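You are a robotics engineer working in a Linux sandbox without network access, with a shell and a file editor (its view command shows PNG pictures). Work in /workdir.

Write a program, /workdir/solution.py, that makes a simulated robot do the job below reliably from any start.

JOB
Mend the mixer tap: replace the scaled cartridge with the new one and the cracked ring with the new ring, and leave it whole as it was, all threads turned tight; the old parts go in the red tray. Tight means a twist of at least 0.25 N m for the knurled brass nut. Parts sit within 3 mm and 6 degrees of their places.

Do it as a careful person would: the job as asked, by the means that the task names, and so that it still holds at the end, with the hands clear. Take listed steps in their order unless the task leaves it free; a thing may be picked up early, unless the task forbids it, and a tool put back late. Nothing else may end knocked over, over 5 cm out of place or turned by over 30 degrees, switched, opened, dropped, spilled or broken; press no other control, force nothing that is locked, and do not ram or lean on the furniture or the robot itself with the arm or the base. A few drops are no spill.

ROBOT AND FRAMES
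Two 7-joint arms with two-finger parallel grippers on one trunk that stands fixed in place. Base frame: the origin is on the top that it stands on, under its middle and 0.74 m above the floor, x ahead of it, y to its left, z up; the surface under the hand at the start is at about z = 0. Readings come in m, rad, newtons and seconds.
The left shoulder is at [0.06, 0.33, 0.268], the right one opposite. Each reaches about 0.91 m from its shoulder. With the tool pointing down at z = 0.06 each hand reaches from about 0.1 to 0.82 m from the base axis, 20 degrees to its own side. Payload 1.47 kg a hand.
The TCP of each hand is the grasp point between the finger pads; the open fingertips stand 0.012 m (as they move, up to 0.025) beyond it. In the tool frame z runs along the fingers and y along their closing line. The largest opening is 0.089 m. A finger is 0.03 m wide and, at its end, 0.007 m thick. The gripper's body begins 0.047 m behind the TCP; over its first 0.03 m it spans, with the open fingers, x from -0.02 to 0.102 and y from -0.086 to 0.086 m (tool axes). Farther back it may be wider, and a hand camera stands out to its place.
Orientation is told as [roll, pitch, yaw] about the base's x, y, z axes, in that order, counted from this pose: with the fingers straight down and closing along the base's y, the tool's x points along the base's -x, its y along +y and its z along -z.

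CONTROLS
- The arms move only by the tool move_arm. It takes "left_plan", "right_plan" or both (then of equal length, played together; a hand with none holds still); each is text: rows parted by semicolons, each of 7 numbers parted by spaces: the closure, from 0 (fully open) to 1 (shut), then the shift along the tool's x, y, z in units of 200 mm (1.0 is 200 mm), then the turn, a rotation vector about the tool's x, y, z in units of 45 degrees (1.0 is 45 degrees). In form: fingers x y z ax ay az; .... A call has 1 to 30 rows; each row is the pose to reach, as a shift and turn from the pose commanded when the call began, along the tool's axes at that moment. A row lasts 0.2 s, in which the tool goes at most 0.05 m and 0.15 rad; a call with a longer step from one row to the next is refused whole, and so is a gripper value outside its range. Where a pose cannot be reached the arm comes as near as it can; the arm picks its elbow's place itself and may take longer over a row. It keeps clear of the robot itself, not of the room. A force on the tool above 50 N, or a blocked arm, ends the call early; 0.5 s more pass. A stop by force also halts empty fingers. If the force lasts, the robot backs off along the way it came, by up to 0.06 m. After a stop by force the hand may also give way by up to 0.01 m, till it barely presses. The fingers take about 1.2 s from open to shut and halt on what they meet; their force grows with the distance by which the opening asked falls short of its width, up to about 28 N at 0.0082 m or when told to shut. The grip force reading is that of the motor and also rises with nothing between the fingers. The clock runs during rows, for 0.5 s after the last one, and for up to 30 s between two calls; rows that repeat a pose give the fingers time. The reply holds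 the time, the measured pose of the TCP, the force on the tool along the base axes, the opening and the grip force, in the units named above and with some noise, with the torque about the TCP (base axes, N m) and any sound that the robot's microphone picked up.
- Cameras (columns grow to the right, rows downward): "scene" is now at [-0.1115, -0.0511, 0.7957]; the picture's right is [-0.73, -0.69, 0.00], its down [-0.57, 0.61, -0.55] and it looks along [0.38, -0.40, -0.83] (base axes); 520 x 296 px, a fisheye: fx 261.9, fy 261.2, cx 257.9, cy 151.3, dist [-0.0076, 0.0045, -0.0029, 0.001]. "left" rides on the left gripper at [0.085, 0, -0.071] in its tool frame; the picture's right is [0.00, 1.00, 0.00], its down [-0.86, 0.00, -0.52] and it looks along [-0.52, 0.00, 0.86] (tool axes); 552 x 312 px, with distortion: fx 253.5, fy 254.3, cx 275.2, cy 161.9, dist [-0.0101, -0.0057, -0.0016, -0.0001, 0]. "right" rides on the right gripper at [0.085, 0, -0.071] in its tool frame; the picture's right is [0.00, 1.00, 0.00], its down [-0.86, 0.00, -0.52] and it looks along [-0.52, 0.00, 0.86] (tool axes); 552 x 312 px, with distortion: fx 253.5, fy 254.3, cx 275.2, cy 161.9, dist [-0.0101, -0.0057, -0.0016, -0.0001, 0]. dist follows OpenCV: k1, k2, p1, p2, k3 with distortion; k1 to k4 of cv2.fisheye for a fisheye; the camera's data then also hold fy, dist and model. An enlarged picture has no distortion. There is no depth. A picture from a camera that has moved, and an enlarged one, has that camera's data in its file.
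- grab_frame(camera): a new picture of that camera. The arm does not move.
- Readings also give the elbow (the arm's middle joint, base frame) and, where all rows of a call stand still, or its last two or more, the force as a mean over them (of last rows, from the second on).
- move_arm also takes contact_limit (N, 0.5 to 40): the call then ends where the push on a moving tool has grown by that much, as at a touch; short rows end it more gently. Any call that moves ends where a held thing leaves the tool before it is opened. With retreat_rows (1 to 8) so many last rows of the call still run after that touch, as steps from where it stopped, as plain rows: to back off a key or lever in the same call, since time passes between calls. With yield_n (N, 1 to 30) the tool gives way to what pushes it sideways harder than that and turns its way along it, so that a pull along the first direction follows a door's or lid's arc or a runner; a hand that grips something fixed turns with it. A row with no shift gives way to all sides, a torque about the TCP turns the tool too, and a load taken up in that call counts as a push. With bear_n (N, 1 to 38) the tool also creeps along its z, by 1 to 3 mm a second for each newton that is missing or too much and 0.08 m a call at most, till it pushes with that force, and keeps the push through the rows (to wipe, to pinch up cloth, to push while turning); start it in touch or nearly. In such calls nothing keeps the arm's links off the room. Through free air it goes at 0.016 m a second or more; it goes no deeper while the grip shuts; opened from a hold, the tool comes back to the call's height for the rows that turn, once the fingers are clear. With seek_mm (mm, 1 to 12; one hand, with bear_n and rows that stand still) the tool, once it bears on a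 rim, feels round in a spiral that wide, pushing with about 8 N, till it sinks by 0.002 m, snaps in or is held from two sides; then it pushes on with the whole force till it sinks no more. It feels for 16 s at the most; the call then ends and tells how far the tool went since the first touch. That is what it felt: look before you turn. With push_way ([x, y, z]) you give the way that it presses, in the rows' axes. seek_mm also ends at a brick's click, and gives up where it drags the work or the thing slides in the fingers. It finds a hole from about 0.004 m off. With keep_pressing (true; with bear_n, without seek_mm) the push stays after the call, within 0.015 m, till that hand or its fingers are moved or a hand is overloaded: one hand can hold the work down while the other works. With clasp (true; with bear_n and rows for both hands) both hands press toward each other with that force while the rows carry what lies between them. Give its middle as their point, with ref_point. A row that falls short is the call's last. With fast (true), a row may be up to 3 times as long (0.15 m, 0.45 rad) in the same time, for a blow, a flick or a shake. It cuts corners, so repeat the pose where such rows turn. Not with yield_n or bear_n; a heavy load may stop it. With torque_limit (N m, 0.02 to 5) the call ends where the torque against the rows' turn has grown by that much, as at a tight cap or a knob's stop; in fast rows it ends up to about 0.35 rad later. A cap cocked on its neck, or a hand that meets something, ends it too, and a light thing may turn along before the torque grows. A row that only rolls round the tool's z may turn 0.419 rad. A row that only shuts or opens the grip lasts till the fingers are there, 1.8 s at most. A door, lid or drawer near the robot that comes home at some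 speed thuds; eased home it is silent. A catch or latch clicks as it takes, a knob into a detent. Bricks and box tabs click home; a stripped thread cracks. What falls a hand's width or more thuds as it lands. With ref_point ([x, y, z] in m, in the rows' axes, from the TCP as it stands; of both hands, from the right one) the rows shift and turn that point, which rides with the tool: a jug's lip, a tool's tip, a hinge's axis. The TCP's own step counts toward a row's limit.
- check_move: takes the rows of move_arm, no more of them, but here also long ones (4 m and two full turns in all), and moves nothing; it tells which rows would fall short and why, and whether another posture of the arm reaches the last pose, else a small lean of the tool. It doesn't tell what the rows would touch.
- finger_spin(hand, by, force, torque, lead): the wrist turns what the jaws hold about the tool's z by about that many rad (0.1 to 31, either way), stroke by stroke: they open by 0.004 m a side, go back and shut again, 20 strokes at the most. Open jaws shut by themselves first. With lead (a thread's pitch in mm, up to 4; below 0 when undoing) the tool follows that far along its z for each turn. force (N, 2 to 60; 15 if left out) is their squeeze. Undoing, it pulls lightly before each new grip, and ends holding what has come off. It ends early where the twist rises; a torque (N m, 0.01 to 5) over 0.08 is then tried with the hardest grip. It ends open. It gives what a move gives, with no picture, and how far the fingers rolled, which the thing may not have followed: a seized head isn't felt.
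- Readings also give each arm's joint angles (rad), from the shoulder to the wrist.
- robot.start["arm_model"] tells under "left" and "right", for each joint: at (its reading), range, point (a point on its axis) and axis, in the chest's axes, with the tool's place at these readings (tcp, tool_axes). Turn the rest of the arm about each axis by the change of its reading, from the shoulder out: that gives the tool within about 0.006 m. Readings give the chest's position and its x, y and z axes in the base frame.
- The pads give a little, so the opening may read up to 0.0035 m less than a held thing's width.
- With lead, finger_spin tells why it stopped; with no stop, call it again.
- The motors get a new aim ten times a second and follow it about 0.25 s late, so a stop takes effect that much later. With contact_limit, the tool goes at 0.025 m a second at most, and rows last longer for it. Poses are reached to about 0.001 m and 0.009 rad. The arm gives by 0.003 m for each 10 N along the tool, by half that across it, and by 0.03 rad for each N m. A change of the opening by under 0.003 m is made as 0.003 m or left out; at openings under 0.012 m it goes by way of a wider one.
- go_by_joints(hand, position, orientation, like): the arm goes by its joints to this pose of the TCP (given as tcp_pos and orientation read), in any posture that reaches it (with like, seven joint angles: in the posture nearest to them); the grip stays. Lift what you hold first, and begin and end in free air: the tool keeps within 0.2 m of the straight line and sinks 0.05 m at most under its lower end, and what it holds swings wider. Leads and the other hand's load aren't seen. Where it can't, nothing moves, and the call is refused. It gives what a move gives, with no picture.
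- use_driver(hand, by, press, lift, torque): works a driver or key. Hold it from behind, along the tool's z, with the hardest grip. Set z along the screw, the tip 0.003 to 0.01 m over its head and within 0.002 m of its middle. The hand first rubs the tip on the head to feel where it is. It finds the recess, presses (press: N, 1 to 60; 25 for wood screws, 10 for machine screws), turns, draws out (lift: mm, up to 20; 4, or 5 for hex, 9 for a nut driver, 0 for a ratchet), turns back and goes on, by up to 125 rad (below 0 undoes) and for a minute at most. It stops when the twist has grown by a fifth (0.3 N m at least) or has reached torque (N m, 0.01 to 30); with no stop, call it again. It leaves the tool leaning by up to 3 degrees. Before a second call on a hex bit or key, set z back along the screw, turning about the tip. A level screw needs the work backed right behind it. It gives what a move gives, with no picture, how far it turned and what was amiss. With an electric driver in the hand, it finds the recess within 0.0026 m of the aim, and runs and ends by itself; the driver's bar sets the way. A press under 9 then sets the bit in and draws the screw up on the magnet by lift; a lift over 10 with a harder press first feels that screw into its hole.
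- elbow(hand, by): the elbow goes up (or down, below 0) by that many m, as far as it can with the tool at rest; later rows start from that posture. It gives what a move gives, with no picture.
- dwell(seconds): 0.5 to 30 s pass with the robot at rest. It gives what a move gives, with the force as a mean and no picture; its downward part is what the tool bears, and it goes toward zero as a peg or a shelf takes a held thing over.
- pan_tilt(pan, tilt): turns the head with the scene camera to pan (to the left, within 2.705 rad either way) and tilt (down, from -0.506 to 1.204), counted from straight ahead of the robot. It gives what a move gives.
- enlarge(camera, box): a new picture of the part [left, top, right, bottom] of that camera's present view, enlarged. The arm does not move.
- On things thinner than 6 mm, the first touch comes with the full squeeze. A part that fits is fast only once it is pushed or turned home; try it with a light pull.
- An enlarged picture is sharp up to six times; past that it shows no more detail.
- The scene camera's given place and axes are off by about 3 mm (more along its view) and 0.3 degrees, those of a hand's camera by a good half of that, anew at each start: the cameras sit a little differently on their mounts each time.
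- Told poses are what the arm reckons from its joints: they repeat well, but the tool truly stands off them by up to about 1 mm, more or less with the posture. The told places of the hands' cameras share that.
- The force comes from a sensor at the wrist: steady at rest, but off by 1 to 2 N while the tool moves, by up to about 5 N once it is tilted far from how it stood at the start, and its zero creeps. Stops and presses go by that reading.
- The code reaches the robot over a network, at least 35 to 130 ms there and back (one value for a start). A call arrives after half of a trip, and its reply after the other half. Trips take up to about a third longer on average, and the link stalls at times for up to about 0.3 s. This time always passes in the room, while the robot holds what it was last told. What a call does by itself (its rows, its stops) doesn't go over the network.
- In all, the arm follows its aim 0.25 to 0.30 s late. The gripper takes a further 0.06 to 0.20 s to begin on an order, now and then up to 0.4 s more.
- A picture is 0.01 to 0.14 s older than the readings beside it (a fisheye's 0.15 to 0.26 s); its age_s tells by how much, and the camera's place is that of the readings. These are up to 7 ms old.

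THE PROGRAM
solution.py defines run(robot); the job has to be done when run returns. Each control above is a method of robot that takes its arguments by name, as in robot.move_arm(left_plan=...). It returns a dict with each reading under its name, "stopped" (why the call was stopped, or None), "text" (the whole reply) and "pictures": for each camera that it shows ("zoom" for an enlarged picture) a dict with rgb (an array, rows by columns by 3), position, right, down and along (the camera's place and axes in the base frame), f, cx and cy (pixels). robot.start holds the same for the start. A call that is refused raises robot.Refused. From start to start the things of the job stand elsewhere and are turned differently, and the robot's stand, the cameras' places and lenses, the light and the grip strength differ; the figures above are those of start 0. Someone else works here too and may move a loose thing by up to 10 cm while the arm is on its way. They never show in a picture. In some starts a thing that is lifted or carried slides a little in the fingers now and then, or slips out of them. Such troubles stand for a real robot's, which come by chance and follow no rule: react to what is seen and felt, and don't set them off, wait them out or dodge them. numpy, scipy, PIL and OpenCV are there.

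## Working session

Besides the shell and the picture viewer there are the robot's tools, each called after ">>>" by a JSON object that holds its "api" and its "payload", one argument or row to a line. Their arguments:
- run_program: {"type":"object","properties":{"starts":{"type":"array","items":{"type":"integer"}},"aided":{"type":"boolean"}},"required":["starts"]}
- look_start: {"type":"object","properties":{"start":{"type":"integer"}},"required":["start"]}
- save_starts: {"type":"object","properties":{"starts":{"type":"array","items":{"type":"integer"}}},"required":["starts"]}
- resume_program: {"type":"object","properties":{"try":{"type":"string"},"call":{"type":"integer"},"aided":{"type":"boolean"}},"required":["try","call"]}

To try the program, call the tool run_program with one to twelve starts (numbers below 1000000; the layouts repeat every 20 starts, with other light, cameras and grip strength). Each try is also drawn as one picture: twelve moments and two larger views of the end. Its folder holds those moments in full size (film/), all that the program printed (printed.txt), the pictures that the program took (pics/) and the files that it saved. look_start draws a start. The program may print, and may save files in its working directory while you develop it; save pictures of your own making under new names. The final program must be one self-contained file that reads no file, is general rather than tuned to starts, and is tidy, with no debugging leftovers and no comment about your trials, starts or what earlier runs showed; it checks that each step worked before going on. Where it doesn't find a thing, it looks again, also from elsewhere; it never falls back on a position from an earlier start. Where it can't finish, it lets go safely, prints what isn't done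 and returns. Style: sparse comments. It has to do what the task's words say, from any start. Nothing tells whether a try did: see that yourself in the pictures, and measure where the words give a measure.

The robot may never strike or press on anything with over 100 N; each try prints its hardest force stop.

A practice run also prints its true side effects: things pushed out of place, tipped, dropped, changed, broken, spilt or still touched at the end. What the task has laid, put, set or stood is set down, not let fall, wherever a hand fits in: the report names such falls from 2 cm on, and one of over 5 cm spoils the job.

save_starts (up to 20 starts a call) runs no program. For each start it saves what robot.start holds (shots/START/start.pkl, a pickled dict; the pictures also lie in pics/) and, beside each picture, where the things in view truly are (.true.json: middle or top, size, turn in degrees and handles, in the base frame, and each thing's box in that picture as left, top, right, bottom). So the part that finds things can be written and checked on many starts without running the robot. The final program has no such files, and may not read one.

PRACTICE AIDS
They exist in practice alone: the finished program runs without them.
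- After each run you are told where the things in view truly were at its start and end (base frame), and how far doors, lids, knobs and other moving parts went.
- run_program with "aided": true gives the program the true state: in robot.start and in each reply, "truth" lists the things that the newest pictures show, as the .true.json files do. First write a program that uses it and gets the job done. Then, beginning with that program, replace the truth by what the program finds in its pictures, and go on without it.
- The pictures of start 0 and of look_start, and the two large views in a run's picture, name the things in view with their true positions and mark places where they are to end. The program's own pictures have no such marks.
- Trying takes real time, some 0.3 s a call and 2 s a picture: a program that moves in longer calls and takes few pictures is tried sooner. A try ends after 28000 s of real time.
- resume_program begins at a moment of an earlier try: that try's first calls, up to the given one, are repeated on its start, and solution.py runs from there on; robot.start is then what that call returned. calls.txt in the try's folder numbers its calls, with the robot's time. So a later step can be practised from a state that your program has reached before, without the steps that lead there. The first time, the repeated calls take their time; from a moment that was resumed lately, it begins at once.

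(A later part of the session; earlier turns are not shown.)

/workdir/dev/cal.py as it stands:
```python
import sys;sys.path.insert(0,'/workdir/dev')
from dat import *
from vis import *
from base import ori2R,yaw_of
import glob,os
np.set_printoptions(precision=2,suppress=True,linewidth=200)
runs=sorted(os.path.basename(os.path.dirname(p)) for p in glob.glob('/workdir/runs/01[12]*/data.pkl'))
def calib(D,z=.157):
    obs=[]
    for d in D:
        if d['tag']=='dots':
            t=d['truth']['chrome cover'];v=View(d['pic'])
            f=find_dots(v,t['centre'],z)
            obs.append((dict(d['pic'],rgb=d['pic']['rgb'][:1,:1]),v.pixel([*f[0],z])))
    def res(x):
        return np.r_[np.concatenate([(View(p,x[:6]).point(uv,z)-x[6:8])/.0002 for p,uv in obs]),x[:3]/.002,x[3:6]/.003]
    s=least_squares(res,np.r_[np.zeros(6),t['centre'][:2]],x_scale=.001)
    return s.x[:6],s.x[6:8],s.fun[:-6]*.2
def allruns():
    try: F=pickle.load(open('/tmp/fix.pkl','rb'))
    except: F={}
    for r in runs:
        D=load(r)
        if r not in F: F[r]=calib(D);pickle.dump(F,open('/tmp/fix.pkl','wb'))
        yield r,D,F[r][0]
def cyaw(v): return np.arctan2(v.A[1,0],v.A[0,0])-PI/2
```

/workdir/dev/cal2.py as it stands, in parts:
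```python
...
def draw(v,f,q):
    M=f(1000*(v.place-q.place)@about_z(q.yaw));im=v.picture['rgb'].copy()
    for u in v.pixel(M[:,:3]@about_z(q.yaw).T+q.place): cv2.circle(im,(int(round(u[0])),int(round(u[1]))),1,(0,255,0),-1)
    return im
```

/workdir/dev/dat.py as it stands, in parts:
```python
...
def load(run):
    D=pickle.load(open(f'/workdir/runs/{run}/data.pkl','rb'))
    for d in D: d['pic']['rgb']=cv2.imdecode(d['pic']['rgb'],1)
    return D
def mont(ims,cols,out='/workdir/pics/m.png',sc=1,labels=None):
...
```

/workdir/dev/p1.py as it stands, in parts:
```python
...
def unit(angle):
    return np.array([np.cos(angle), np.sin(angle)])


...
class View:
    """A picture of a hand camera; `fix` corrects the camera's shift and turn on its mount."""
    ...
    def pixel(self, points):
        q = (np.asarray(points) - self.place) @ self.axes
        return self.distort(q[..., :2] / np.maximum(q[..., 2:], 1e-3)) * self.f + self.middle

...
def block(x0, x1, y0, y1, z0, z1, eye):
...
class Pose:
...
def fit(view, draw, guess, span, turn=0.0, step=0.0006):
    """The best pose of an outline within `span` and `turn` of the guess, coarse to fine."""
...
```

```bash
cd /workdir && dev/lg 016_start1 0 2000 170 | grep -v "fit \|find_dots" | awk 'NR>0' | grep -n "cover\|lever" | tail -90
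```

```text
300:292 585.4 pick:cover l [.1966,.1179,.127] y2.36 F [-.4,-.9,.6] M [.15,-.07,.02] g .0533 27
301:293 586.2 pick/pull_off:cover l [.1966,.1179,.127] y2.36 F [1.2,-3.4,-4.7] M [.12,-.07,.02] g .0533 27
302:294 587.0 pick/pull_off:cover l [.1966,.1179,.127] y2.36 F [2.9,-6.1,-9.9] M [.08,-.09,.02] g .0533 27
303:295 587.8 pick/pull_off:cover l [.1969,.1175,.1333] y2.358 F [-.2,-1.0,-.5] M [.16,-.04,.0] g .0533 27 heard: pop
304: TRUTH cover [.198,.116,.119] -75.0 0 [.101,.137]
305:296 589.5 offer:cover/sight_tap/travel l [.1759,.1389,.1997] y2.359 F [-.1,-1.2,-.1] M [.18,-.01,.0] g .0533 27
306: TRUTH cover [.177,.137,.186] -75.0 1 [.167,.204]
307:299 591.2 offer:cover/travel l [.1983,.1169,.1994] y2.351 F [-.2,-1.1,.1] M [.16,-.03,.01] g .0533 28
308: TRUTH cover [.199,.115,.185] -76.0 0 [.167,.204]
309:300 592.2 offer:cover l [.1974,.1175,.1828] y2.351 F [-.3,-1.0,.2] M [.17,-.05,.01] g .0533 27
310: TRUTH cover [.199,.116,.169] -76.0 0 [.151,.187]
311:301 594.6 offer:cover l {'cl': 4} [.1976,.117,.1549] y2.351 F [-.4,-.9,.1] M [.14,-.08,.0] g .0533 27 CONTACT9
312: TRUTH cover [.199,.115,.141] -76.0 1 [.122,.16]
313:303 598.5 offer:cover l {'bear_n': 9,'seek_mm': 3} [.1972,.1176,.1389] y2.359 F [.1,-1.2,-.4] M [.1,-.08,.02] g .0527 27 the left tool went since the first touch: [-.0011
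314: TRUTH cover [.198,.116,.125] -76.0 5 [.104,.146]
315:304 600.1 offer:cover/sight_tap/travel l [.1766,.139,.2004] y2.36 F [-.4,-.9,-.3] M [.14,-.07,.0] g .0527 27
316: TRUTH cover [.178,.137,.187] -77.0 5 [.166,.208]
317:307 601.9 offer:cover/travel l [.198,.1169,.2002] y2.36 F [.0,-.8,-.1] M [.13,.0,.01] g .0527 26
318: TRUTH cover [.199,.115,.186] -77.0 5 [.165,.208]
319:308 602.9 offer:cover l [.1979,.1177,.1826] y2.355 F [-.4,-.7,-.1] M [.11,-.06,.0] g .0527 26
320: TRUTH cover [.199,.116,.169] -77.0 5 [.148,.19]
321:309 606.0 offer:cover l {'cl': 4} [.197,.1181,.1391] y2.355 F [-.7,-.3,.3] M [.12,-.07,.02] g .0527 26 CONTACT13
322: TRUTH cover [.198,.116,.125] -77.0 5 [.104,.147]
323:311 610.2 offer:cover l {'bear_n': 9,'seek_mm': 3} [.1962,.1189,.1284] y2.353 F [.0,-.9,1.7] M [.11,-.03,.01] g .0527 27 the left tool went since the first touch: [-.0009
324: TRUTH cover [.198,.117,.115] -77.0 2 [.095,.134]
325:312 613.4 push_in:cover l {'bear_n': 8} [.1964,.1188,.1281] y2.353 F [-2.6,3.0,8.3] M [.1,-.1,.01] g .0527 27
326:313 615.6 cover/let_go l [.1963,.1189,.1283] y2.353 F [-.1,-.7,.2] M [.12,-.03,.01] g .076 0
327: TRUTH cover [.198,.117,.114] -77.0 0 [.096,.132]
328:314 616.8 feel_for:cover/travel l [.1982,.1169,.165] y2.353 F [-.1,-.9,.1] M [.15,-.03,.0] g .076 0
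329:315 618.4 feel_for:cover l [.1982,.1169,.1649] y2.353 F [-.1,-.9,.0] M [.14,-.02,.0] g .0245 0
330:316 619.8 feel_for:cover l {'cl': 4} [.1982,.117,.1569] y2.353 F [-.7,-.5,1.4] M [.1,-.06,.0] g .0245 0 CONTACT4
331:317 622.7 feel_for:cover l {'bear_n': 38} [.1987,.1145,.1554] y2.354 F [-10.2,14.3,42.5] M [.66,.18,.01] g .0232 6 heard: snap
332:318 623.8 feel_for:cover l [.1976,.1178,.1564] y2.354 F [-.7,-.8,.3] M [.14,-.1,.01] g .0239 0 stopped in row 1 (left hand): the held thing left the tool; the commanded p
333: RAISE Miss the left hand was stopped on its way feel_for:cover
334:319 625.2 pick/recover/feel_for:cover/travel l [.1977,.1172,.216] y2.353 F [.0,-.8,.1] M [.13,-.01,.0] g .0239 0
335:320 626.0 pick/recover/feel_for:cover l [.1977,.1172,.2158] y2.353 F [.1,-.8,.1] M [.12,.0,.01] g .0239 0
336:321 630.1 pick/recover/feel_for:cover l {'cl': 4} [.1976,.1171,.1557] y2.353 F [-.3,.1,1.8] M [.06,-.02,.01] g .0239 0 CONTACT18
337:322 630.9 pick/recover/feel_for:cover l [.1978,.118,.1759] y2.353 F [-.1,-1.1,-.1] M [.16,-.02,.0] g .0239 0
338:323 632.2 pick:cover/sight_tap/travel l [.1976,.1171,.1841] y2.353 F [-.3,-.9,.5] M [.14,-.05,.0] g .0239 0
339:325 633.5 pick/reach_round:cover/travel l [.1973,.1176,.1658] y2.362 F [-.2,-.7,.3] M [.11,-.05,.01] g .0756 0
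340:326 636.3 pick/reach_round:cover l {'cl': 6} [.1973,.1169,.1272] y2.359 F [-.3,-1.0,.3] M [.16,-.07,.01] g .0756 0
341:328 638.4 pick:cover l [.1977,.1169,.1271] y2.361 F [-.2,-.8,.7] M [.14,-.03,.0] g .0527 27
342:329 639.1 pick/pull_off:cover l [.1977,.1169,.1271] y2.361 F [1.3,-3.3,-4.8] M [.1,-.06,.0] g .0527 27
343:330 639.9 pick/pull_off:cover l [.1976,.1172,.1309] y2.361 F [-.4,-.5,-.5] M [.06,-.06,.0] g .0527 27 heard: pop
344: TRUTH cover [.197,.117,.117] -77.0 0 [.099,.135]
345:331 641.6 offer:cover/sight_tap/travel l [.1761,.1383,.1998] y2.353 F [-.2,-1.0,.2] M [.16,-.03,.01] g .0527 27
346: TRUTH cover [.176,.138,.186] -78.0 0 [.168,.204]
347:334 643.5 offer:cover/travel l [.199,.1161,.1995] y2.353 F [-.6,-.8,.1] M [.13,-.1,.01] g .0527 28
348: TRUTH cover [.199,.116,.185] -78.0 0 [.167,.204]
349:335 644.5 offer:cover l [.1987,.116,.1829] y2.355 F [-.2,-1.0,.1] M [.15,-.03,.01] g .0527 27
350: TRUTH cover [.199,.115,.169] -78.0 0 [.151,.187]
351:336 646.8 offer:cover l {'cl': 4} [.1988,.1166,.155] y2.353 F [-.4,.2,.7] M [.11,-.06,.0] g .0527 28 CONTACT9
352: TRUTH cover [.198,.116,.141] -78.0 0 [.123,.159]
353:338 651.0 offer:cover l {'bear_n': 9,'seek_mm': 3} [.1978,.1171,.1282] y2.353 F [-.6,-.3,1.8] M [.05,-.08,.01] g .0527 28 the left tool went since the first touch: [-.000
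354: TRUTH cover [.198,.117,.115] -78.0 1 [.096,.133]
355:339 654.2 push_in:cover l {'bear_n': 8} [.1979,.1171,.1278] y2.352 F [-2.9,3.6,8.5] M [.04,-.13,.01] g .0527 27
356:340 655.8 cover/let_go l [.1978,.1172,.1281] y2.352 F [-.2,-.9,-.1] M [.12,-.03,.01] g .076 0
357: TRUTH cover [.198,.117,.114] -78.0 0 [.096,.132]
358:341 657.0 feel_for:cover/travel l [.1984,.1172,.1649] y2.353 F [-.4,-.2,.2] M [.05,-.06,.01] g .076 0
359:342 658.6 feel_for:cover l [.1984,.1172,.1649] y2.353 F [-.4,-.3,.2] M [.06,-.07,.0] g .0245 0
360:343 660.0 feel_for:cover l {'cl': 4} [.1978,.1169,.1569] y2.353 F [-.9,-.6,1.4] M [.15,-.04,.0] g .0245 0 CONTACT4
361:344 662.4 feel_for:cover l {'bear_n': 38} [.1989,.1156,.1556] y2.351 F [-9.5,13.1,38.3] M [.53,.12,-.01] g .022 8 heard: snap
362:345 663.8 feel_for:cover l [.1976,.1167,.1584] y2.353 F [-.4,-.4,.2] M [.07,-.07,.01] g .0245 0
363:346 664.8 pick:lever/travel l [.1975,.1174,.1902] y2.353 F [-1.0,-.5,.4] M [.1,-.16,.01] g .0245 0
364:347 666.7 pick:lever/travel l [.32,-.0599,.1928] y2.618 F [-.9,-.4,.4] M [.07,-.14,.02] g .0605 0
365:348 668.1 pick:lever/travel l [.3203,-.0599,.1116] y2.618 F [-.8,-.8,.4] M [.12,-.12,.0] g .0605 0
366:350 669.6 pick/reach_round:lever/travel l [.3198,-.0594,.0606] y2.618 F [-.6,-1.0,.1] M [.14,-.09,.0] g .0605 0
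367:351 670.6 pick/reach_round:lever l [.3197,-.0595,.0617] y2.618 F [-.4,-.7,.3] M [.1,-.07,.01] g .0605 0
368:352 673.2 pick/reach_round:lever l {'cl': 6} [.3205,-.0603,.0279] y2.609 F [-.6,-.8,.4] M [.11,-.09,.01] g .0605 0
369:354 675.1 pick:lever l [.3205,-.0603,.0279] y2.609 F [-.8,-.3,.4] M [.06,-.06,.02] g .038 29
370:355 676.5 offer:lever/sight_tap/travel l [.3184,-.0595,.1987] y2.611 F [-.5,-.7,-.8] M [.12,-.07,.0] g .038 28
371: TRUTH lever [.348,-.078,.185] -31.0 0 [.171,.199]
372:356 678.3 offer:lever/sight_tap/travel l [.1506,.1349,.1978] y1.864 F [-.4,-.5,-.1] M [.09,-.08,.01] g .038 28
373: TRUTH lever [.16,.101,.185] -74.0 0 [.17,.199]
374:357 679.5 offer:lever/sight_tap/travel l [.1504,.134,.1956] y1.864 F [-.4,-.4,.0] M [.07,-.07,.02] g .038 28
375: TRUTH lever [.16,.1,.183] -74.0 0 [.168,.197]
376:360 681.7 offer:lever/travel l [.1981,.1176,.1956] y1.854 F [-.7,-.5,-.1] M [.07,-.1,.0] g .038 28
377: TRUTH lever [.207,.084,.182] -74.0 0 [.168,.196]
378:361 682.7 offer:lever l [.1969,.1179,.177] y1.855 F [-.6,-.9,.0] M [.14,-.09,.0] g .038 28
379: TRUTH lever [.206,.084,.164] -74.0 0 [.15,.178]
380:362 683.6 offer:lever l [.1971,.1168,.1768] y1.864 F [-.7,-1.0,-.4] M [.16,-.11,.0] g .038 28
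381:363 685.5 offer:lever l {'cl': 4} [.1977,.117,.1616] y1.864 F [-.3,-.6,.5] M [.11,-.05,.01] g .038 28 CONTACT6
382: TRUTH lever [.207,.083,.148] -74.0 0 [.134,.162]
383:364 688.8 push_in:lever l {'bear_n': 15} [.1981,.1164,.1616] y1.862 F [-4.3,3.6,13.7] M [.17,.0,.02] g .038 28
384:365 690.8 lever/let_go l [.198,.1165,.1616] y1.864 F [-.7,-.5,.1] M [.07,-.1,.01] g .0599 0
385:366 692.0 feel_for:lever/travel l [.1976,.1191,.188] y1.864 F [-.6,-.9,.3] M [.14,-.09,.0] g .0599 0
386:367 693.6 feel_for:lever l [.197,.1188,.1888] y1.864 F [-.5,-.5,.0] M [.08,-.08,.0] g .0 16
387:368 695.0 feel_for:lever l {'cl': 4} [.1971,.1186,.1807] y1.864 F [-.8,-.3,1.1] M [.05,-.11,.01] g .0 16 CONTACT4
388:369 697.4 feel_for:lever l {'bear_n': 38} [.1973,.1184,.1795] y1.862 F [-12.3,17.5,39.2] M [.51,.16,-.01] g .0 22 heard: snap
389:370 698.2 feel_for:lever l [.1973,.1185,.1826] y1.864 F [-.6,-.4,.2] M [.07,-.09,.02] g .0 16
```

View /workdir/runs/016_start1/film.png

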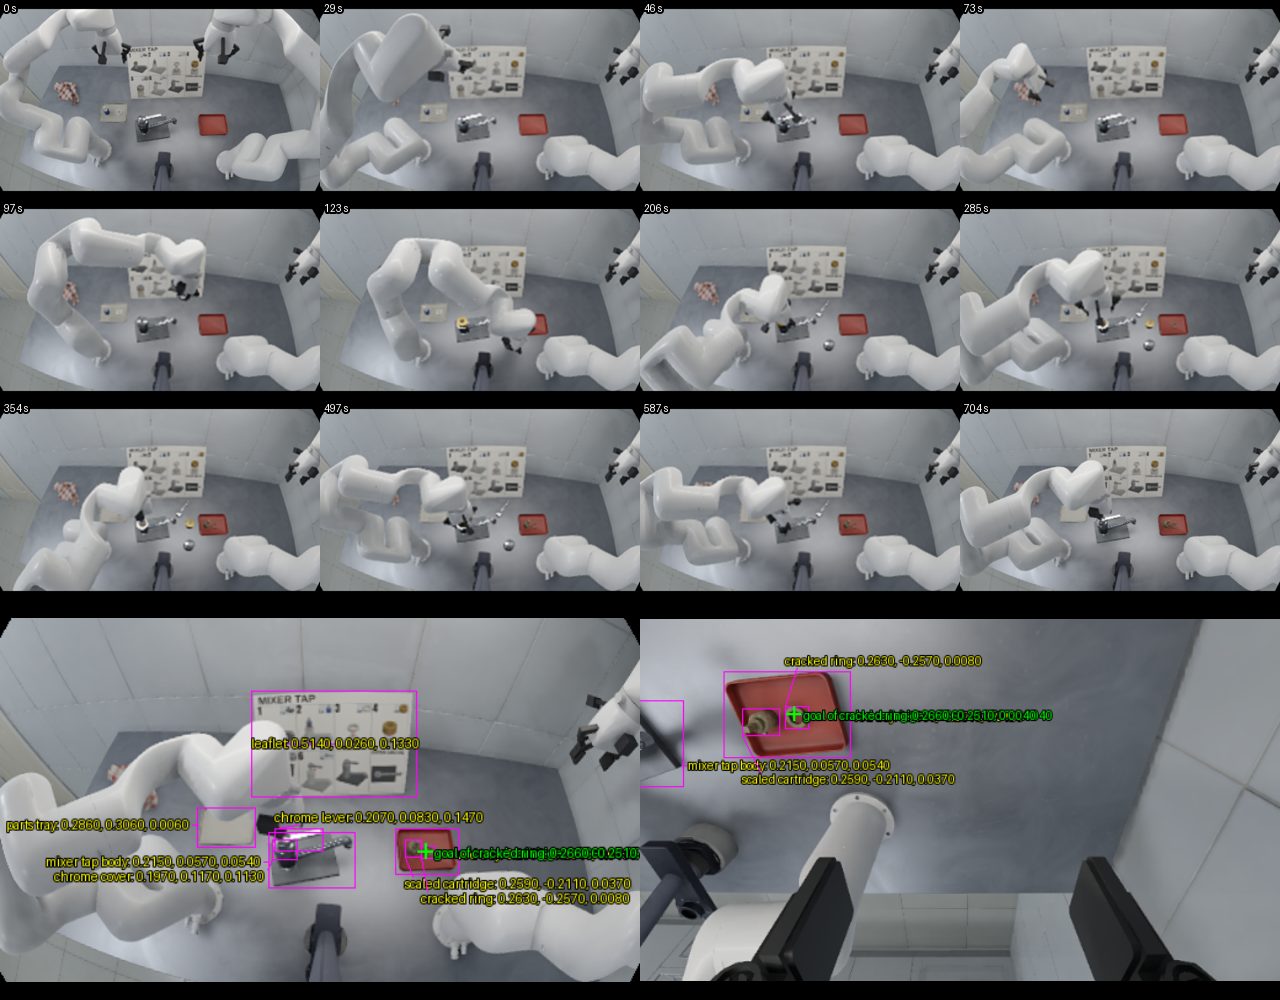

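```bash
cd /workdir && for s in 10 13; do echo == $s; dev/lg 016_start$s 0 2000 150 | grep -A1 "screw_on" | grep -v "^--" | sed 's/screw_on[:a-z]*//; s/F \[.*\] M/M/' | head -48 | cut -c1-110; done; ls pics | head -50
```

```text
== 10
240 772.3 nut/ r finger_spin {'by': 30,'lead': 2,'force': 25,'torque': .1} [.3557,-.277,.128] y-.19 M [-.09,.0
 TRUTH nut [.357,-.277,.112] .0 0 [.099,.125]
241 799.9 nut/ r finger_spin {'by': 30,'lead': 2,'force': 25,'torque': .1} [.3558,-.2775,.1272] y0.857 M [-.1,
 TRUTH nut [.357,-.277,.111] 180.0 0 [.098,.124]
242 804.6 nut/ r [.3557,-.2778,.1267] y-2.742 M [-.08,.02,.02] g .0679 0
243 805.7 nut/ r [.3562,-.2772,.1278] y-2.606 M [-.06,.04,.0] g .0679 0
244 807.9 nut/ r [.3562,-.2772,.1278] y-2.606 M [-.05,.06,.03] g .0455 28
245 809.0 nut/ r [.3562,-.2772,.1277] y-2.625 M [-.04,.07,.24] g .0455 27
246 810.1 nut/ r [.3562,-.2772,.1277] y-2.651 M [-.17,.14,.14] g .0455 28
 TRUTH nut [.357,-.277,.111] 177.0 0 [.098,.124]
247 811.2 nut/ r [.3562,-.2772,.1277] y-2.67 M [-.06,.01,.26] g .0455 27
248 812.2 nut/ r [.3562,-.2772,.1277] y-2.693 M [-.03,.05,.35] g .0455 28
 TRUTH nut [.357,-.277,.111] 175.0 0 [.098,.124]
249 813.3 nut/ r [.3563,-.2772,.1277] y-2.712 M [-.31,-.03,.54] g .0455 27
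250 814.4 nut/ r [.3563,-.2771,.1277] y-2.742 M [-.11,.05,.54] g .0455 27
251 815.5 nut/ r [.3563,-.2771,.1277] y-2.765 M [-.15,.0,.43] g .0455 28
252 816.6 nut/ r [.3565,-.277,.1277] y-2.793 M [-.09,.06,.41] g .0458 28
253 817.7 nut/ r [.356,-.2772,.1277] y-2.817 M [-.16,-.07,.4] g .0458 28
254 818.7 nut/ r [.3557,-.2773,.1276] y-2.845 M [-.14,-.03,.45] g .0458 28
255 819.8 nut/ r [.3558,-.2773,.1276] y-2.871 M [-.12,-.04,.41] g .0458 29
256 820.9 nut/ r [.3558,-.2773,.1276] y-2.897 M [-.18,.0,.33] g .0458 28
257 822.0 nut/ r [.3558,-.2772,.1276] y-2.918 M [-.18,-.02,.34] g .0458 28
258 823.0 nut/ r [.3558,-.2772,.1276] y-2.948 M [-.05,.09,.31] g .0455 28
259 824.1 nut/ r [.3558,-.2772,.1276] y-2.974 M [-.05,.04,.22] g .0455 28
260 825.2 nut/ r [.3558,-.2772,.1276] y-3.002 M [-.12,.08,.1] g .0455 26
261 826.3 nut/ r [.3559,-.2772,.1276] y-3.023 M [-.07,.11,.28] g .0451 26
262 827.4 nut/ r [.3558,-.2772,.1276] y-3.047 M [-.08,.09,.43] g .0451 26
263 828.5 nut/ r [.3556,-.2772,.1277] y-3.068 M [-.03,.01,.7] g .0451 26
 TRUTH nut [.357,-.277,.111] 173.0 0 [.098,.124]
264 829.6 nut/ r [.3556,-.2771,.1277] y-3.084 M [-.13,.05,.76] g .0451 26
265 831.1 nut/let_go r [.3556,-.2771,.1276] y-3.112 M [-.14,.05,.01] g .0675 0
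== 13
241 503.1 nut/ l finger_spin {'by': 30,'lead': 2,'force': 25,'torque': .1} [.3832,.0528,.1292] y-1.047 M [.06,
 TRUTH new cartridge [.383,.054,.111] -139.0 0 [.078,.144]
242 526.5 nut/ l finger_spin {'by': 30,'lead': 2,'force': 25,'torque': .1} [.382,.0533,.1289] y1.644 M [.0,-.0
 TRUTH mixer tap body [.336,.015,.054] -137.0 0 [.0,.107]
243 529.2 nut/ l [.3821,.0535,.1286] y2.794 M [.05,-.03,.01] g .0675 0
244 531.1 nut/ l [.3838,.0568,.1291] y2.799 M [.06,.18,.1] g .0453 27
245 532.1 nut/ l [.3838,.0567,.1291] y2.78 M [.25,-.01,.27] g .0453 28
246 533.1 nut/ l [.3837,.0567,.1291] y2.761 M [-.03,-.09,.33] g .0453 28
 TRUTH nut [.382,.057,.111] 80.0 0 [.098,.124]
247 534.2 nut/ l [.3837,.0566,.1291] y2.735 M [-.08,-.01,.48] g .0453 28
 TRUTH nut [.382,.057,.111] 78.0 0 [.098,.124]
248 535.2 nut/ l [.3834,.0566,.129] y2.711 M [.04,-.08,.46] g .0453 28
249 536.2 nut/ l [.3835,.0565,.129] y2.692 M [.21,-.23,.65] g .0453 28
 TRUTH nut [.382,.057,.111] 76.0 0 [.098,.124]
250 537.2 nut/ l [.3836,.0562,.1292] y2.668 M [-.03,-.06,.66] g .0453 28
251 538.3 nut/ l [.3837,.0551,.1291] y2.637 M [.02,-.02,.6] g .0453 28
 TRUTH new cartridge [.381,.057,.111] -138.0 0 [.078,.144]
252 539.4 nut/ l [.3834,.0553,.1291] y2.614 M [.12,-.09,.59] g .0456 28
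253 540.4 nut/ l [.383,.0555,.1291] y2.592 M [.06,-.03,.57] g .0456 28
254 541.4 nut/ l [.3832,.0554,.129] y2.561 M [.13,-.13,.46] g .0456 28
255 542.4 nut/ l [.3828,.0556,.129] y2.539 M [.02,-.08,.5] g .0459 28
256 543.5 nut/ l [.3833,.0552,.129] y2.508 M [.04,-.05,.42] g .0459 28
257 544.5 nut/ l [.383,.0554,.1289] y2.478 M [.07,-.01,.35] g .0459 28
258 545.5 nut/ l [.383,.0553,.1289] y2.458 M [.02,-.04,.43] g .0459 28
259 546.5 nut/ l [.3828,.0555,.1288] y2.43 M [.05,-.03,.42] g .0459 28
260 547.5 nut/ l [.383,.0552,.1289] y2.403 M [.1,-.11,.35] g .0459 28
261 548.5 nut/ l [.3829,.0553,.1288] y2.382 M [.08,-.06,.36] g .0456 28
262 549.6 nut/ l [.3829,.0552,.1288] y2.355 M [.04,-.02,.33] g .0456 28
263 550.6 nut/ l [.3828,.0552,.1288] y2.328 M [.08,-.04,.29] g .0456 28
264 551.7 nut/ l [.3829,.0552,.1287] y2.304 M [.06,-.08,.34] g .0456 28
265 552.7 nut/ l [.3829,.0551,.1287] y2.281 M [.04,-.09,.37] g .0456 28
266 553.7 nut/ l [.3832,.0549,.1288] y2.264 M [.0,.0,.65] g .0456 28
267 554.7 nut/ l [.3833,.0547,.1288] y2.241 M [.08,-.03,.64] g .0456 28
268 555.7 nut/ l [.3834,.0545,.1288] y2.215 M [.04,-.04,.71] g .0456 28
269 556.8 nut/ l [.3831,.0549,.1288] y2.19 M [.03,-.05,.59] g .0456 28
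270 557.8 nut/ l [.3829,.055,.1287] y2.162 M [.07,-.01,.52] g .0456 29
271 558.8 nut/ l [.383,.0546,.1287] y2.135 M [.07,-.07,.5] g .0459 28
272 559.8 nut/ l [.3832,.0541,.1287] y2.108 M [.1,-.05,.47] g .0459 28
273 561.0 nut/ l [.383,.0543,.1287] y2.084 M [.08,-.05,.43] g .0459 28
274 562.1 nut/ l [.3829,.0542,.1287] y2.053 M [.01,-.03,.38] g .0459 28
275 563.1 nut/ l [.383,.0539,.1287] y2.028 M [.09,-.1,.37] g .0459 28
276 564.1 nut/ l [.3828,.0543,.1287] y2.003 M [.05,-.04,.32] g .0459 28
277 565.1 nut/ l [.3829,.0539,.1287] y1.974 M [.02,-.06,.31] g .0456 28
278 566.2 nut/ l [.3827,.0543,.1287] y1.953 M [.05,-.08,.3] g .0456 28
279 567.2 nut/ l [.3823,.0544,.1285] y1.934 M [.07,.0,.43] g .0456 28
280 568.3 nut/ l [.3824,.054,.1285] y1.909 M [.06,-.05,.51] g .0453 28
281 569.3 nut/ l [.3824,.0539,.1285] y1.885 M [.08,-.04,.48] g .0456 28
282 570.4 nut/ l [.3823,.0542,.1285] y1.868 M [.07,-.12,.61] g .0456 28
m.png
m2.png
survey0.png
survey1.png
```

```bash
cd /workdir && dev/lg 016_start10 266 330 150 | grep  "lever\|tap body\|find_dots" | head -40; grep -n "TRUTH mixer" runs/016_start10/log.txt; cat dev/cal2.py dev/dat.py
```

```text
319 916.0 pick:lever/travel r [.355,-.2771,.1904] y-2.354 F [.4,.6,.1] M [-.1,.05,.01] g .0241 0
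320 917.3 pick:lever/travel r [.2707,-.1798,.1932] y-2.096 F [-.3,.3,.4] M [-.06,-.03,.01] g .0598 0
321 918.8 pick:lever/travel r [.2717,-.1797,.1117] y-2.096 F [.4,.6,.5] M [-.09,.06,.01] g .0598 0
 find_dots (271.7 -179.8 .0 y-120.1 s1.00) -> (271.8 -179.9 .0 y-120.0 s1.00)
323 920.5 pick/reach_round:lever/travel r [.2719,-.1792,.0605] y-2.096 F [.3,.7,.4] M [-.11,.04,.01] g .0598 0
324 921.5 pick/reach_round:lever r [.2727,-.1798,.0612] y-2.096 F [.3,.8,.2] M [-.12,.03,.01] g .0598 0
325 922.6 pick/reach_round:lever r [.2714,-.1806,.0625] y-2.096 F [.1,.7,.3] M [-.1,.0,.0] g .0598 0
326 925.3 pick/reach_round:lever r {'cl': 6} [.2717,-.18,.0274] y-2.096 F [.2,.4,.3] M [-.07,.03,.02] g .0598 0
 find_dots (271.8 -179.9 .0 y-120.0 s1.00) -> (271.8 -179.7 .0 y-120.1 s1.00)
 fit lever (271.8 -179.7 .0 y-120.1 s1.00) -> (271.5 -180.2 -.4 y-120.1 s0.48)
328 928.1 pick:lever r [.2719,-.18,.0276] y-2.096 F [.5,.3,.6] M [-.07,.06,.02] g .0381 28
329 929.6 offer:lever/sight_tap/travel r [.2707,-.1805,.1991] y-2.089 F [.6,1.1,.0] M [-.15,.06,.01] g .0381 28
 TRUTH lever [.254,-.21,.185] -120.0 0 [.171,.2]
330 931.9 offer:lever/sight_tap/travel r [.3711,-.3246,.2004] y-2.182 F [.4,.7,.0] M [-.1,.05,.01] g .0381 28
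 TRUTH lever [.352,-.353,.185] -126.0 3 [.168,.202]
161:      TRUTH mixer tap body [0.32, -0.324, 0.054] -135.0 0 [0.0, 0.107]
167:      TRUTH mixer tap body [0.32, -0.328, 0.054] -126.0 0 [0.0, 0.107]
import sys;sys.path.insert(0,'/workdir/dev')
from cal import allruns,load,mont,ori2R,runs
exec(open('/workdir/dev/p1.py').read()+open('/workdir/dev/p2.py').read())
np.set_printoptions(precision=2,suppress=True,linewidth=220)
def draw(v,f,q):
    M=f(1000*(v.place-q.place)@about_z(q.yaw));im=v.picture['rgb'].copy()
    for u in v.pixel(M[:,:3]@about_z(q.yaw).T+q.place): cv2.circle(im,(int(round(u[0])),int(round(u[1]))),1,(0,255,0),-1)
    return im
import pickle,cv2,numpy as np,glob
def load(run):
    D=pickle.load(open(f'/workdir/runs/{run}/data.pkl','rb'))
    for d in D: d['pic']['rgb']=cv2.imdecode(d['pic']['rgb'],1)
    return D
def mont(ims,cols,out='/workdir/pics/m.png',sc=1,labels=None):
    ims=[cv2.resize(i,None,fx=sc,fy=sc,interpolation=cv2.INTER_AREA) if sc!=1 else i for i in ims]
    ims=[np.dstack([i]*3) if i.ndim==2 else i for i in ims]
    h=max(i.shape[0] for i in ims);w=max(i.shape[1] for i in ims)
    W=np.zeros((h*((len(ims)+cols-1)//cols),w*cols,3),np.uint8)
    for k,i in enumerate(ims):
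        y,x=(k//cols)*h,(k%cols)*w
        W[y:y+i.shape[0],x:x+i.shape[1]]=np.clip(i,0,255)
        if labels: cv2.putText(W,labels[k],(x+2,y+11),0,.4,(255,255,0),1)
    cv2.imwrite(out,W[...,::-1])
```

```bash
cd /workdir; sed -n 150,172p runs/016_start10/log.txt | cut -c1-330; for r in runs/01[3-6]*; do echo $r $(grep "TRUTH mixer" $r/log.txt | awk '{print $8}' | tr '\n' ' '); done; python3 - <<'E'
import sys;sys.path.insert(0,'dev')
from dat import *
for r in ['016_start1','016_start4','016_start10','016_start13','016_start17']:
    D=load(r)
    print(r,[ (d['n'],d['truth']['mixer tap body']['yaw']) for d in D if 'mixer tap body' in d['truth']][::12])
E
```

```text
105 266.3 put_aside/pick/recover/feel_for:nut r   [0.3634, -0.2816, 0.1739] [0.005, 0.002, 0.609] F [0.2, 0.2, 0.0] M [-0.03, 0.04, 0.0] g 0.0241 0
106 267.2 put_aside/pick:nut/sight_tap/travel r   [0.3636, -0.282, 0.2002] [0.005, 0.002, 0.609] F [0.1, 0.6, 0.1] M [-0.08, 0.03, 0.01] g 0.0241 0
107 269.5 put_aside/pick:nut/sight_tap/travel r   [0.3638, -0.2818, 0.1998] [-0.002, 0.002, 1.576] F [0.3, 0.5, 0.6] M [-0.08, 0.04, 0.01] g 0.0241 0
108 270.8 put_aside/pick:nut/sight_tap/travel r   [0.3639, -0.2814, 0.1839] [-0.002, 0.002, 1.574] F [0.5, 0.7, 0.2] M [-0.09, 0.08, 0.01] g 0.0241 0
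109 pic 36 put_aside/pick/sight_tap/measure:nut zoom
       fit nut_outline (364.2 -281.7 103.2 y-137.6 s0.00) -> (364.6 -280.9 103.2 y-137.6 s0.33)
110 272.3 put_aside/pick/reach_round:nut/travel r   [0.3643, -0.2807, 0.1638] [0.0, 0.002, 1.569] F [0.2, 0.6, 0.0] M [-0.07, 0.03, 0.01] g 0.0679 0
111 275.0 put_aside/pick/reach_round:nut r  {'contact_limit': 6} [0.3645, -0.2807, 0.1316] [0.0, 0.002, 1.569] F [0.7, 0.3, 0.1] M [-0.04, 0.1, 0.01] g 0.0679 0
112 pic 37 put_aside/pick/reach_round:nut zoom
       fit nut_outline (364.6 -280.9 103.2 y-137.6 s0.33) -> (364.3 -279.9 103.2 y-137.6 s0.33)
113 350.0 put_aside/pick:nut/unscrew r finger_spin {'by': -30, 'lead': -2, 'force': 25} [0.3629, -0.28, 0.1365] [0.0, 0.004, -2.085] F [0.3, 0.6, 0.2] M [-0.08, 0.05, 0.01] g 0.0683 0 fingers rolled: -8.465 strokes: 9 stopped: it turns too hard, or the strokes slip, at about 0.68 N m
      TRUTH mixer tap body [0.32, -0.324, 0.054] -135.0 0 [0.0, 0.107]
      TRUTH knurled brass nut [0.364, -0.28, 0.117] -147.0 0 [0.104, 0.13]
      TRUTH scaled cartridge [0.363, -0.279, 0.111] -135.0 0 [0.078, 0.144]
      TRUTH cracked ring [0.364, -0.28, 0.116] -135.0 0 [0.112, 0.12]
114 398.5 put_aside/pick:nut/unscrew r finger_spin {'by': -30, 'lead': -2, 'force': 25} [0.3627, -0.28, 0.1378] [-0.004, 0.009, -1.939] F [0.1, 0.4, 0.3] M [-0.05, 0.01, 0.01] g 0.0689 0 fingers rolled: -2.705 strokes: 6 stopped: it turns too hard, or the strokes slip, at about 0.68 N m
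115 461.6 put_aside/pick:nut/unscrew r finger_spin {'by': -30, 'lead': -2, 'force': 25} [0.3596, -0.2771, 0.1445] [0.011, 0.002, 0.483] F [0.4, 0.6, 0.2] M [-0.08, 0.06, 0.01] g 0.0679 0 fingers rolled: -11.886 strokes: 6
      TRUTH mixer tap body [0.32, -0.328, 0.054] -126.0 0 [0.0, 0.107]
      TRUTH knurled brass nut [0.357, -0.278, 0.117] -135.0 0 [0.104, 0.13]
      TRUTH scaled cartridge [0.356, -0.277, 0.111] -126.0 0 [0.078, 0.144]
      TRUTH cracked ring [0.358, -0.278, 0.116] -127.0 0 [0.112, 0.12]
116 525.1 put_aside/pick:nut/unscrew r finger_spin {'by': -30, 'lead': -2, 'force': 25} [0.356, -0.2781, 0.1518] [-0.011, 0.0, -2.567] F [0.3, 0.8, -1.0] M [-0.12, 0.04, 0.01] g 0.0451 27 fingers rolled: -6.388 strokes: 6 stopped: it has come off its thread and is still held
      TRUTH knurled brass nut [0.357, -0.277, 0.122] 24.0 1 [0.109, 0.136]
runs/013_start1 -74.0 -176.0
runs/013_start4 -116.0
runs/013_start8 -56.0 -56.0
runs/014_start1
runs/014_start10
runs/014_start13
runs/014_start17
runs/014_start4
runs/014_start8
runs/015_start1
runs/015_start13
runs/015_start4 -116.0
runs/015_start8 -56.0
runs/016_start1 -74.0 -73.0
runs/016_start10 -135.0 -126.0
runs/016_start13 -138.0 -139.0 -137.0 -137.0 -136.0 -134.0
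runs/016_start17 -48.0 -49.0 -48.0 -47.0
runs/016_start4 -115.0
016_start1 [(0, -74.0), (23, -74.0), (49, -74.0), (70, -74.0), (128, -74.0), (183, -74.0), (269, -74.0), (327, -73.0)]
016_start4 [(0, -116.0), (29, -116.0), (48, -116.0), (108, -115.0), (164, -115.0), (248, -116.0), (317, -115.0), (373, -115.0), (430, -115.0)]
016_start10 [(0, -138.0), (27, -138.0), (47, -138.0), (109, -138.0), (173, -125.0), (235, -125.0), (332, -125.0), (364, -125.0), (385, -125.0)]
016_start13 [(0, -140.0), (23, -140.0), (48, -140.0), (94, -140.0), (144, -138.0), (204, -139.0), (306, -136.0), (390, -137.0), (467, -136.0), (538, -133.0)]
016_start17 [(0, -48.0), (29, -48.0), (49, -48.0), (105, -48.0), (161, -48.0), (240, -49.0), (303, -48.0), (380, -47.0)]
```

```bash
cd /workdir && cat > /tmp/a.py <<'E'
import sys;sys.path.insert(0,'/workdir/dev')
from cal2 import *
def plate_outline(eye):
    return block(-45,125,-60,60,0,16,eye)
ims=[];L=[]
for r in ['016_start1','016_start4','016_start10','016_start13','016_start17']:
    D=load(r);k=0
    for i,d in enumerate(D):
        if d['cam'] in('left','right') and d['n']>0:
            t=d['truth']['mixer tap body'];y=np.radians(t['yaw']);xy=np.array(t['centre'][:2])-0.0625*unit(y)
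            v=View(d['pic'],d['fix']);u=v.pixel([*t['centre'][:2],0])
            if 60<u[0]<500 and 30<u[1]<290:
                q=fit(v,plate_outline,Pose(np.r_[xy,0],y+0.1),(0.002,0.002,0),0.4,step=0.0003)
                print(r,i,d['tag'][-20:],round(v.place[2],2),t['yaw'],round(np.degrees(q.yaw),1),round(q.score,2),(q.xy-xy)*1e3)
                if k<2 or v.place[2]<.35: ims.append(draw(v,plate_outline,q)[max(0,int(u[1])-100):int(u[1])+100,max(0,int(u[0])-130):int(u[0])+130]);L.append(r[-7:]+' %d'%i)
                k+=1
mont(ims[:12],4,labels=L,sc=1.3)
E
time python3 /tmp/a.py
```

```text
016_start1 3 survey 0.53 -74.0 -74.0 0.27 [ 2.03 -0.99]
016_start1 7 survey 0.53 -74.0 -74.6 0.23 [ 1.13 -2.45]
016_start1 8 survey 0.53 -74.0 -74.3 0.41 [ 2.61 -0.83]
016_start1 10 survey 0.53 -74.0 -74.6 0.26 [-0.32 -1.87]
016_start1 16 idates:new_cartridge 0.31 -74.0 -74.2 0.33 [ 1.93 -0.1 ]
016_start1 29 /candidates:new_ring 0.31 -74.0 -74.2 0.33 [ 2.12 -0.26]
016_start1 51 discard:cracked_ring 0.31 -74.0 -73.7 0.26 [-0.37 -2.19]
016_start4 3 survey 0.53 -116.0 -115.1 0.15 [3.06 0.16]
016_start4 5 survey 0.53 -116.0 -116.6 0.24 [ 0.3  -3.06]
016_start4 6 survey 0.53 -116.0 -116.6 0.23 [-2.53  1.26]
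016_start4 7 survey 0.53 -116.0 -116.2 0.34 [ 0.07 -3.06]
016_start4 13 idates:new_cartridge 0.31 -116.0 -116.3 0.32 [-2.77  0.8 ]
016_start4 19 /candidates:new_ring 0.31 -116.0 -116.3 0.32 [-2.88  1.2 ]
016_start4 41 discard:cracked_ring 0.31 -115.0 -115.8 0.31 [ 1.63 -0.58]
016_start4 46 ard:scaled_cartridge 0.31 -115.0 -115.6 0.31 [ 1.29 -0.46]
016_start10 5 survey 0.53 -138.0 -137.4 0.31 [-1.87 -1.41]
016_start10 7 survey 0.53 -138.0 -137.8 0.36 [-2.07  3.06]
016_start10 8 survey 0.53 -138.0 -137.1 0.35 [-2.59 -0.53]
016_start10 14 idates:new_cartridge 0.3 -138.0 -137.4 0.34 [-2.29 -0.58]
016_start10 20 /candidates:new_ring 0.31 -138.0 -137.4 0.34 [-2.36 -0.74]
016_start10 44 discard:cracked_ring 0.3 -125.0 -125.3 0.33 [-3.06  1.11]
016_start10 49 ard:scaled_cartridge 0.3 -125.0 -125.0 0.37 [-2.61  2.17]
016_start10 74 rch/candidates:lever 0.31 -125.0 -125.3 0.29 [-0.04 -0.74]
016_start10 78 rch/candidates:lever 0.3 -125.0 -128.7 0.13 [-2.16  2.08]
016_start10 82 rch/candidates:lever 0.3 -125.0 -124.8 0.23 [ 0.28 -2.7 ]
016_start10 86 rch/candidates:lever 0.3 -125.0 -125.3 0.25 [-0.87 -3.01]
016_start10 90 rch/candidates:lever 0.31 -125.0 -125.3 0.19 [-0.25 -1.87]
016_start13 3 survey 0.53 -140.0 -139.3 0.29 [ 0.46 -1.59]
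016_start13 7 survey 0.53 -140.0 -139.3 0.35 [ 1.53 -3.06]
016_start13 9 survey 0.53 -140.0 -140.2 0.34 [-0.86  1.  ]
016_start13 10 survey 0.53 -140.0 -139.5 0.32 [ 3.06 -3.06]
016_start13 49 discard:cracked_ring 0.31 -138.0 -138.0 0.33 [-1.57 -1.2 ]
016_start13 54 ard:scaled_cartridge 0.31 -139.0 -138.4 0.38 [-1.85 -0.3 ]
016_start17 3 survey 0.53 -48.0 -49.1 0.27 [3.06 0.43]
016_start17 6 survey 0.53 -48.0 -48.2 0.42 [ 1.29 -0.58]
016_start17 7 survey 0.53 -48.0 -48.9 0.26 [-0.59 -3.06]
016_start17 13 idates:new_cartridge 0.31 -48.0 -48.6 0.29 [ 1.62 -1.9 ]
016_start17 19 /candidates:new_ring 0.31 -48.0 -48.6 0.28 [ 1.55 -2.26]
real	0m51.996s
user	0m49.179s
sys	0m2.709s
```

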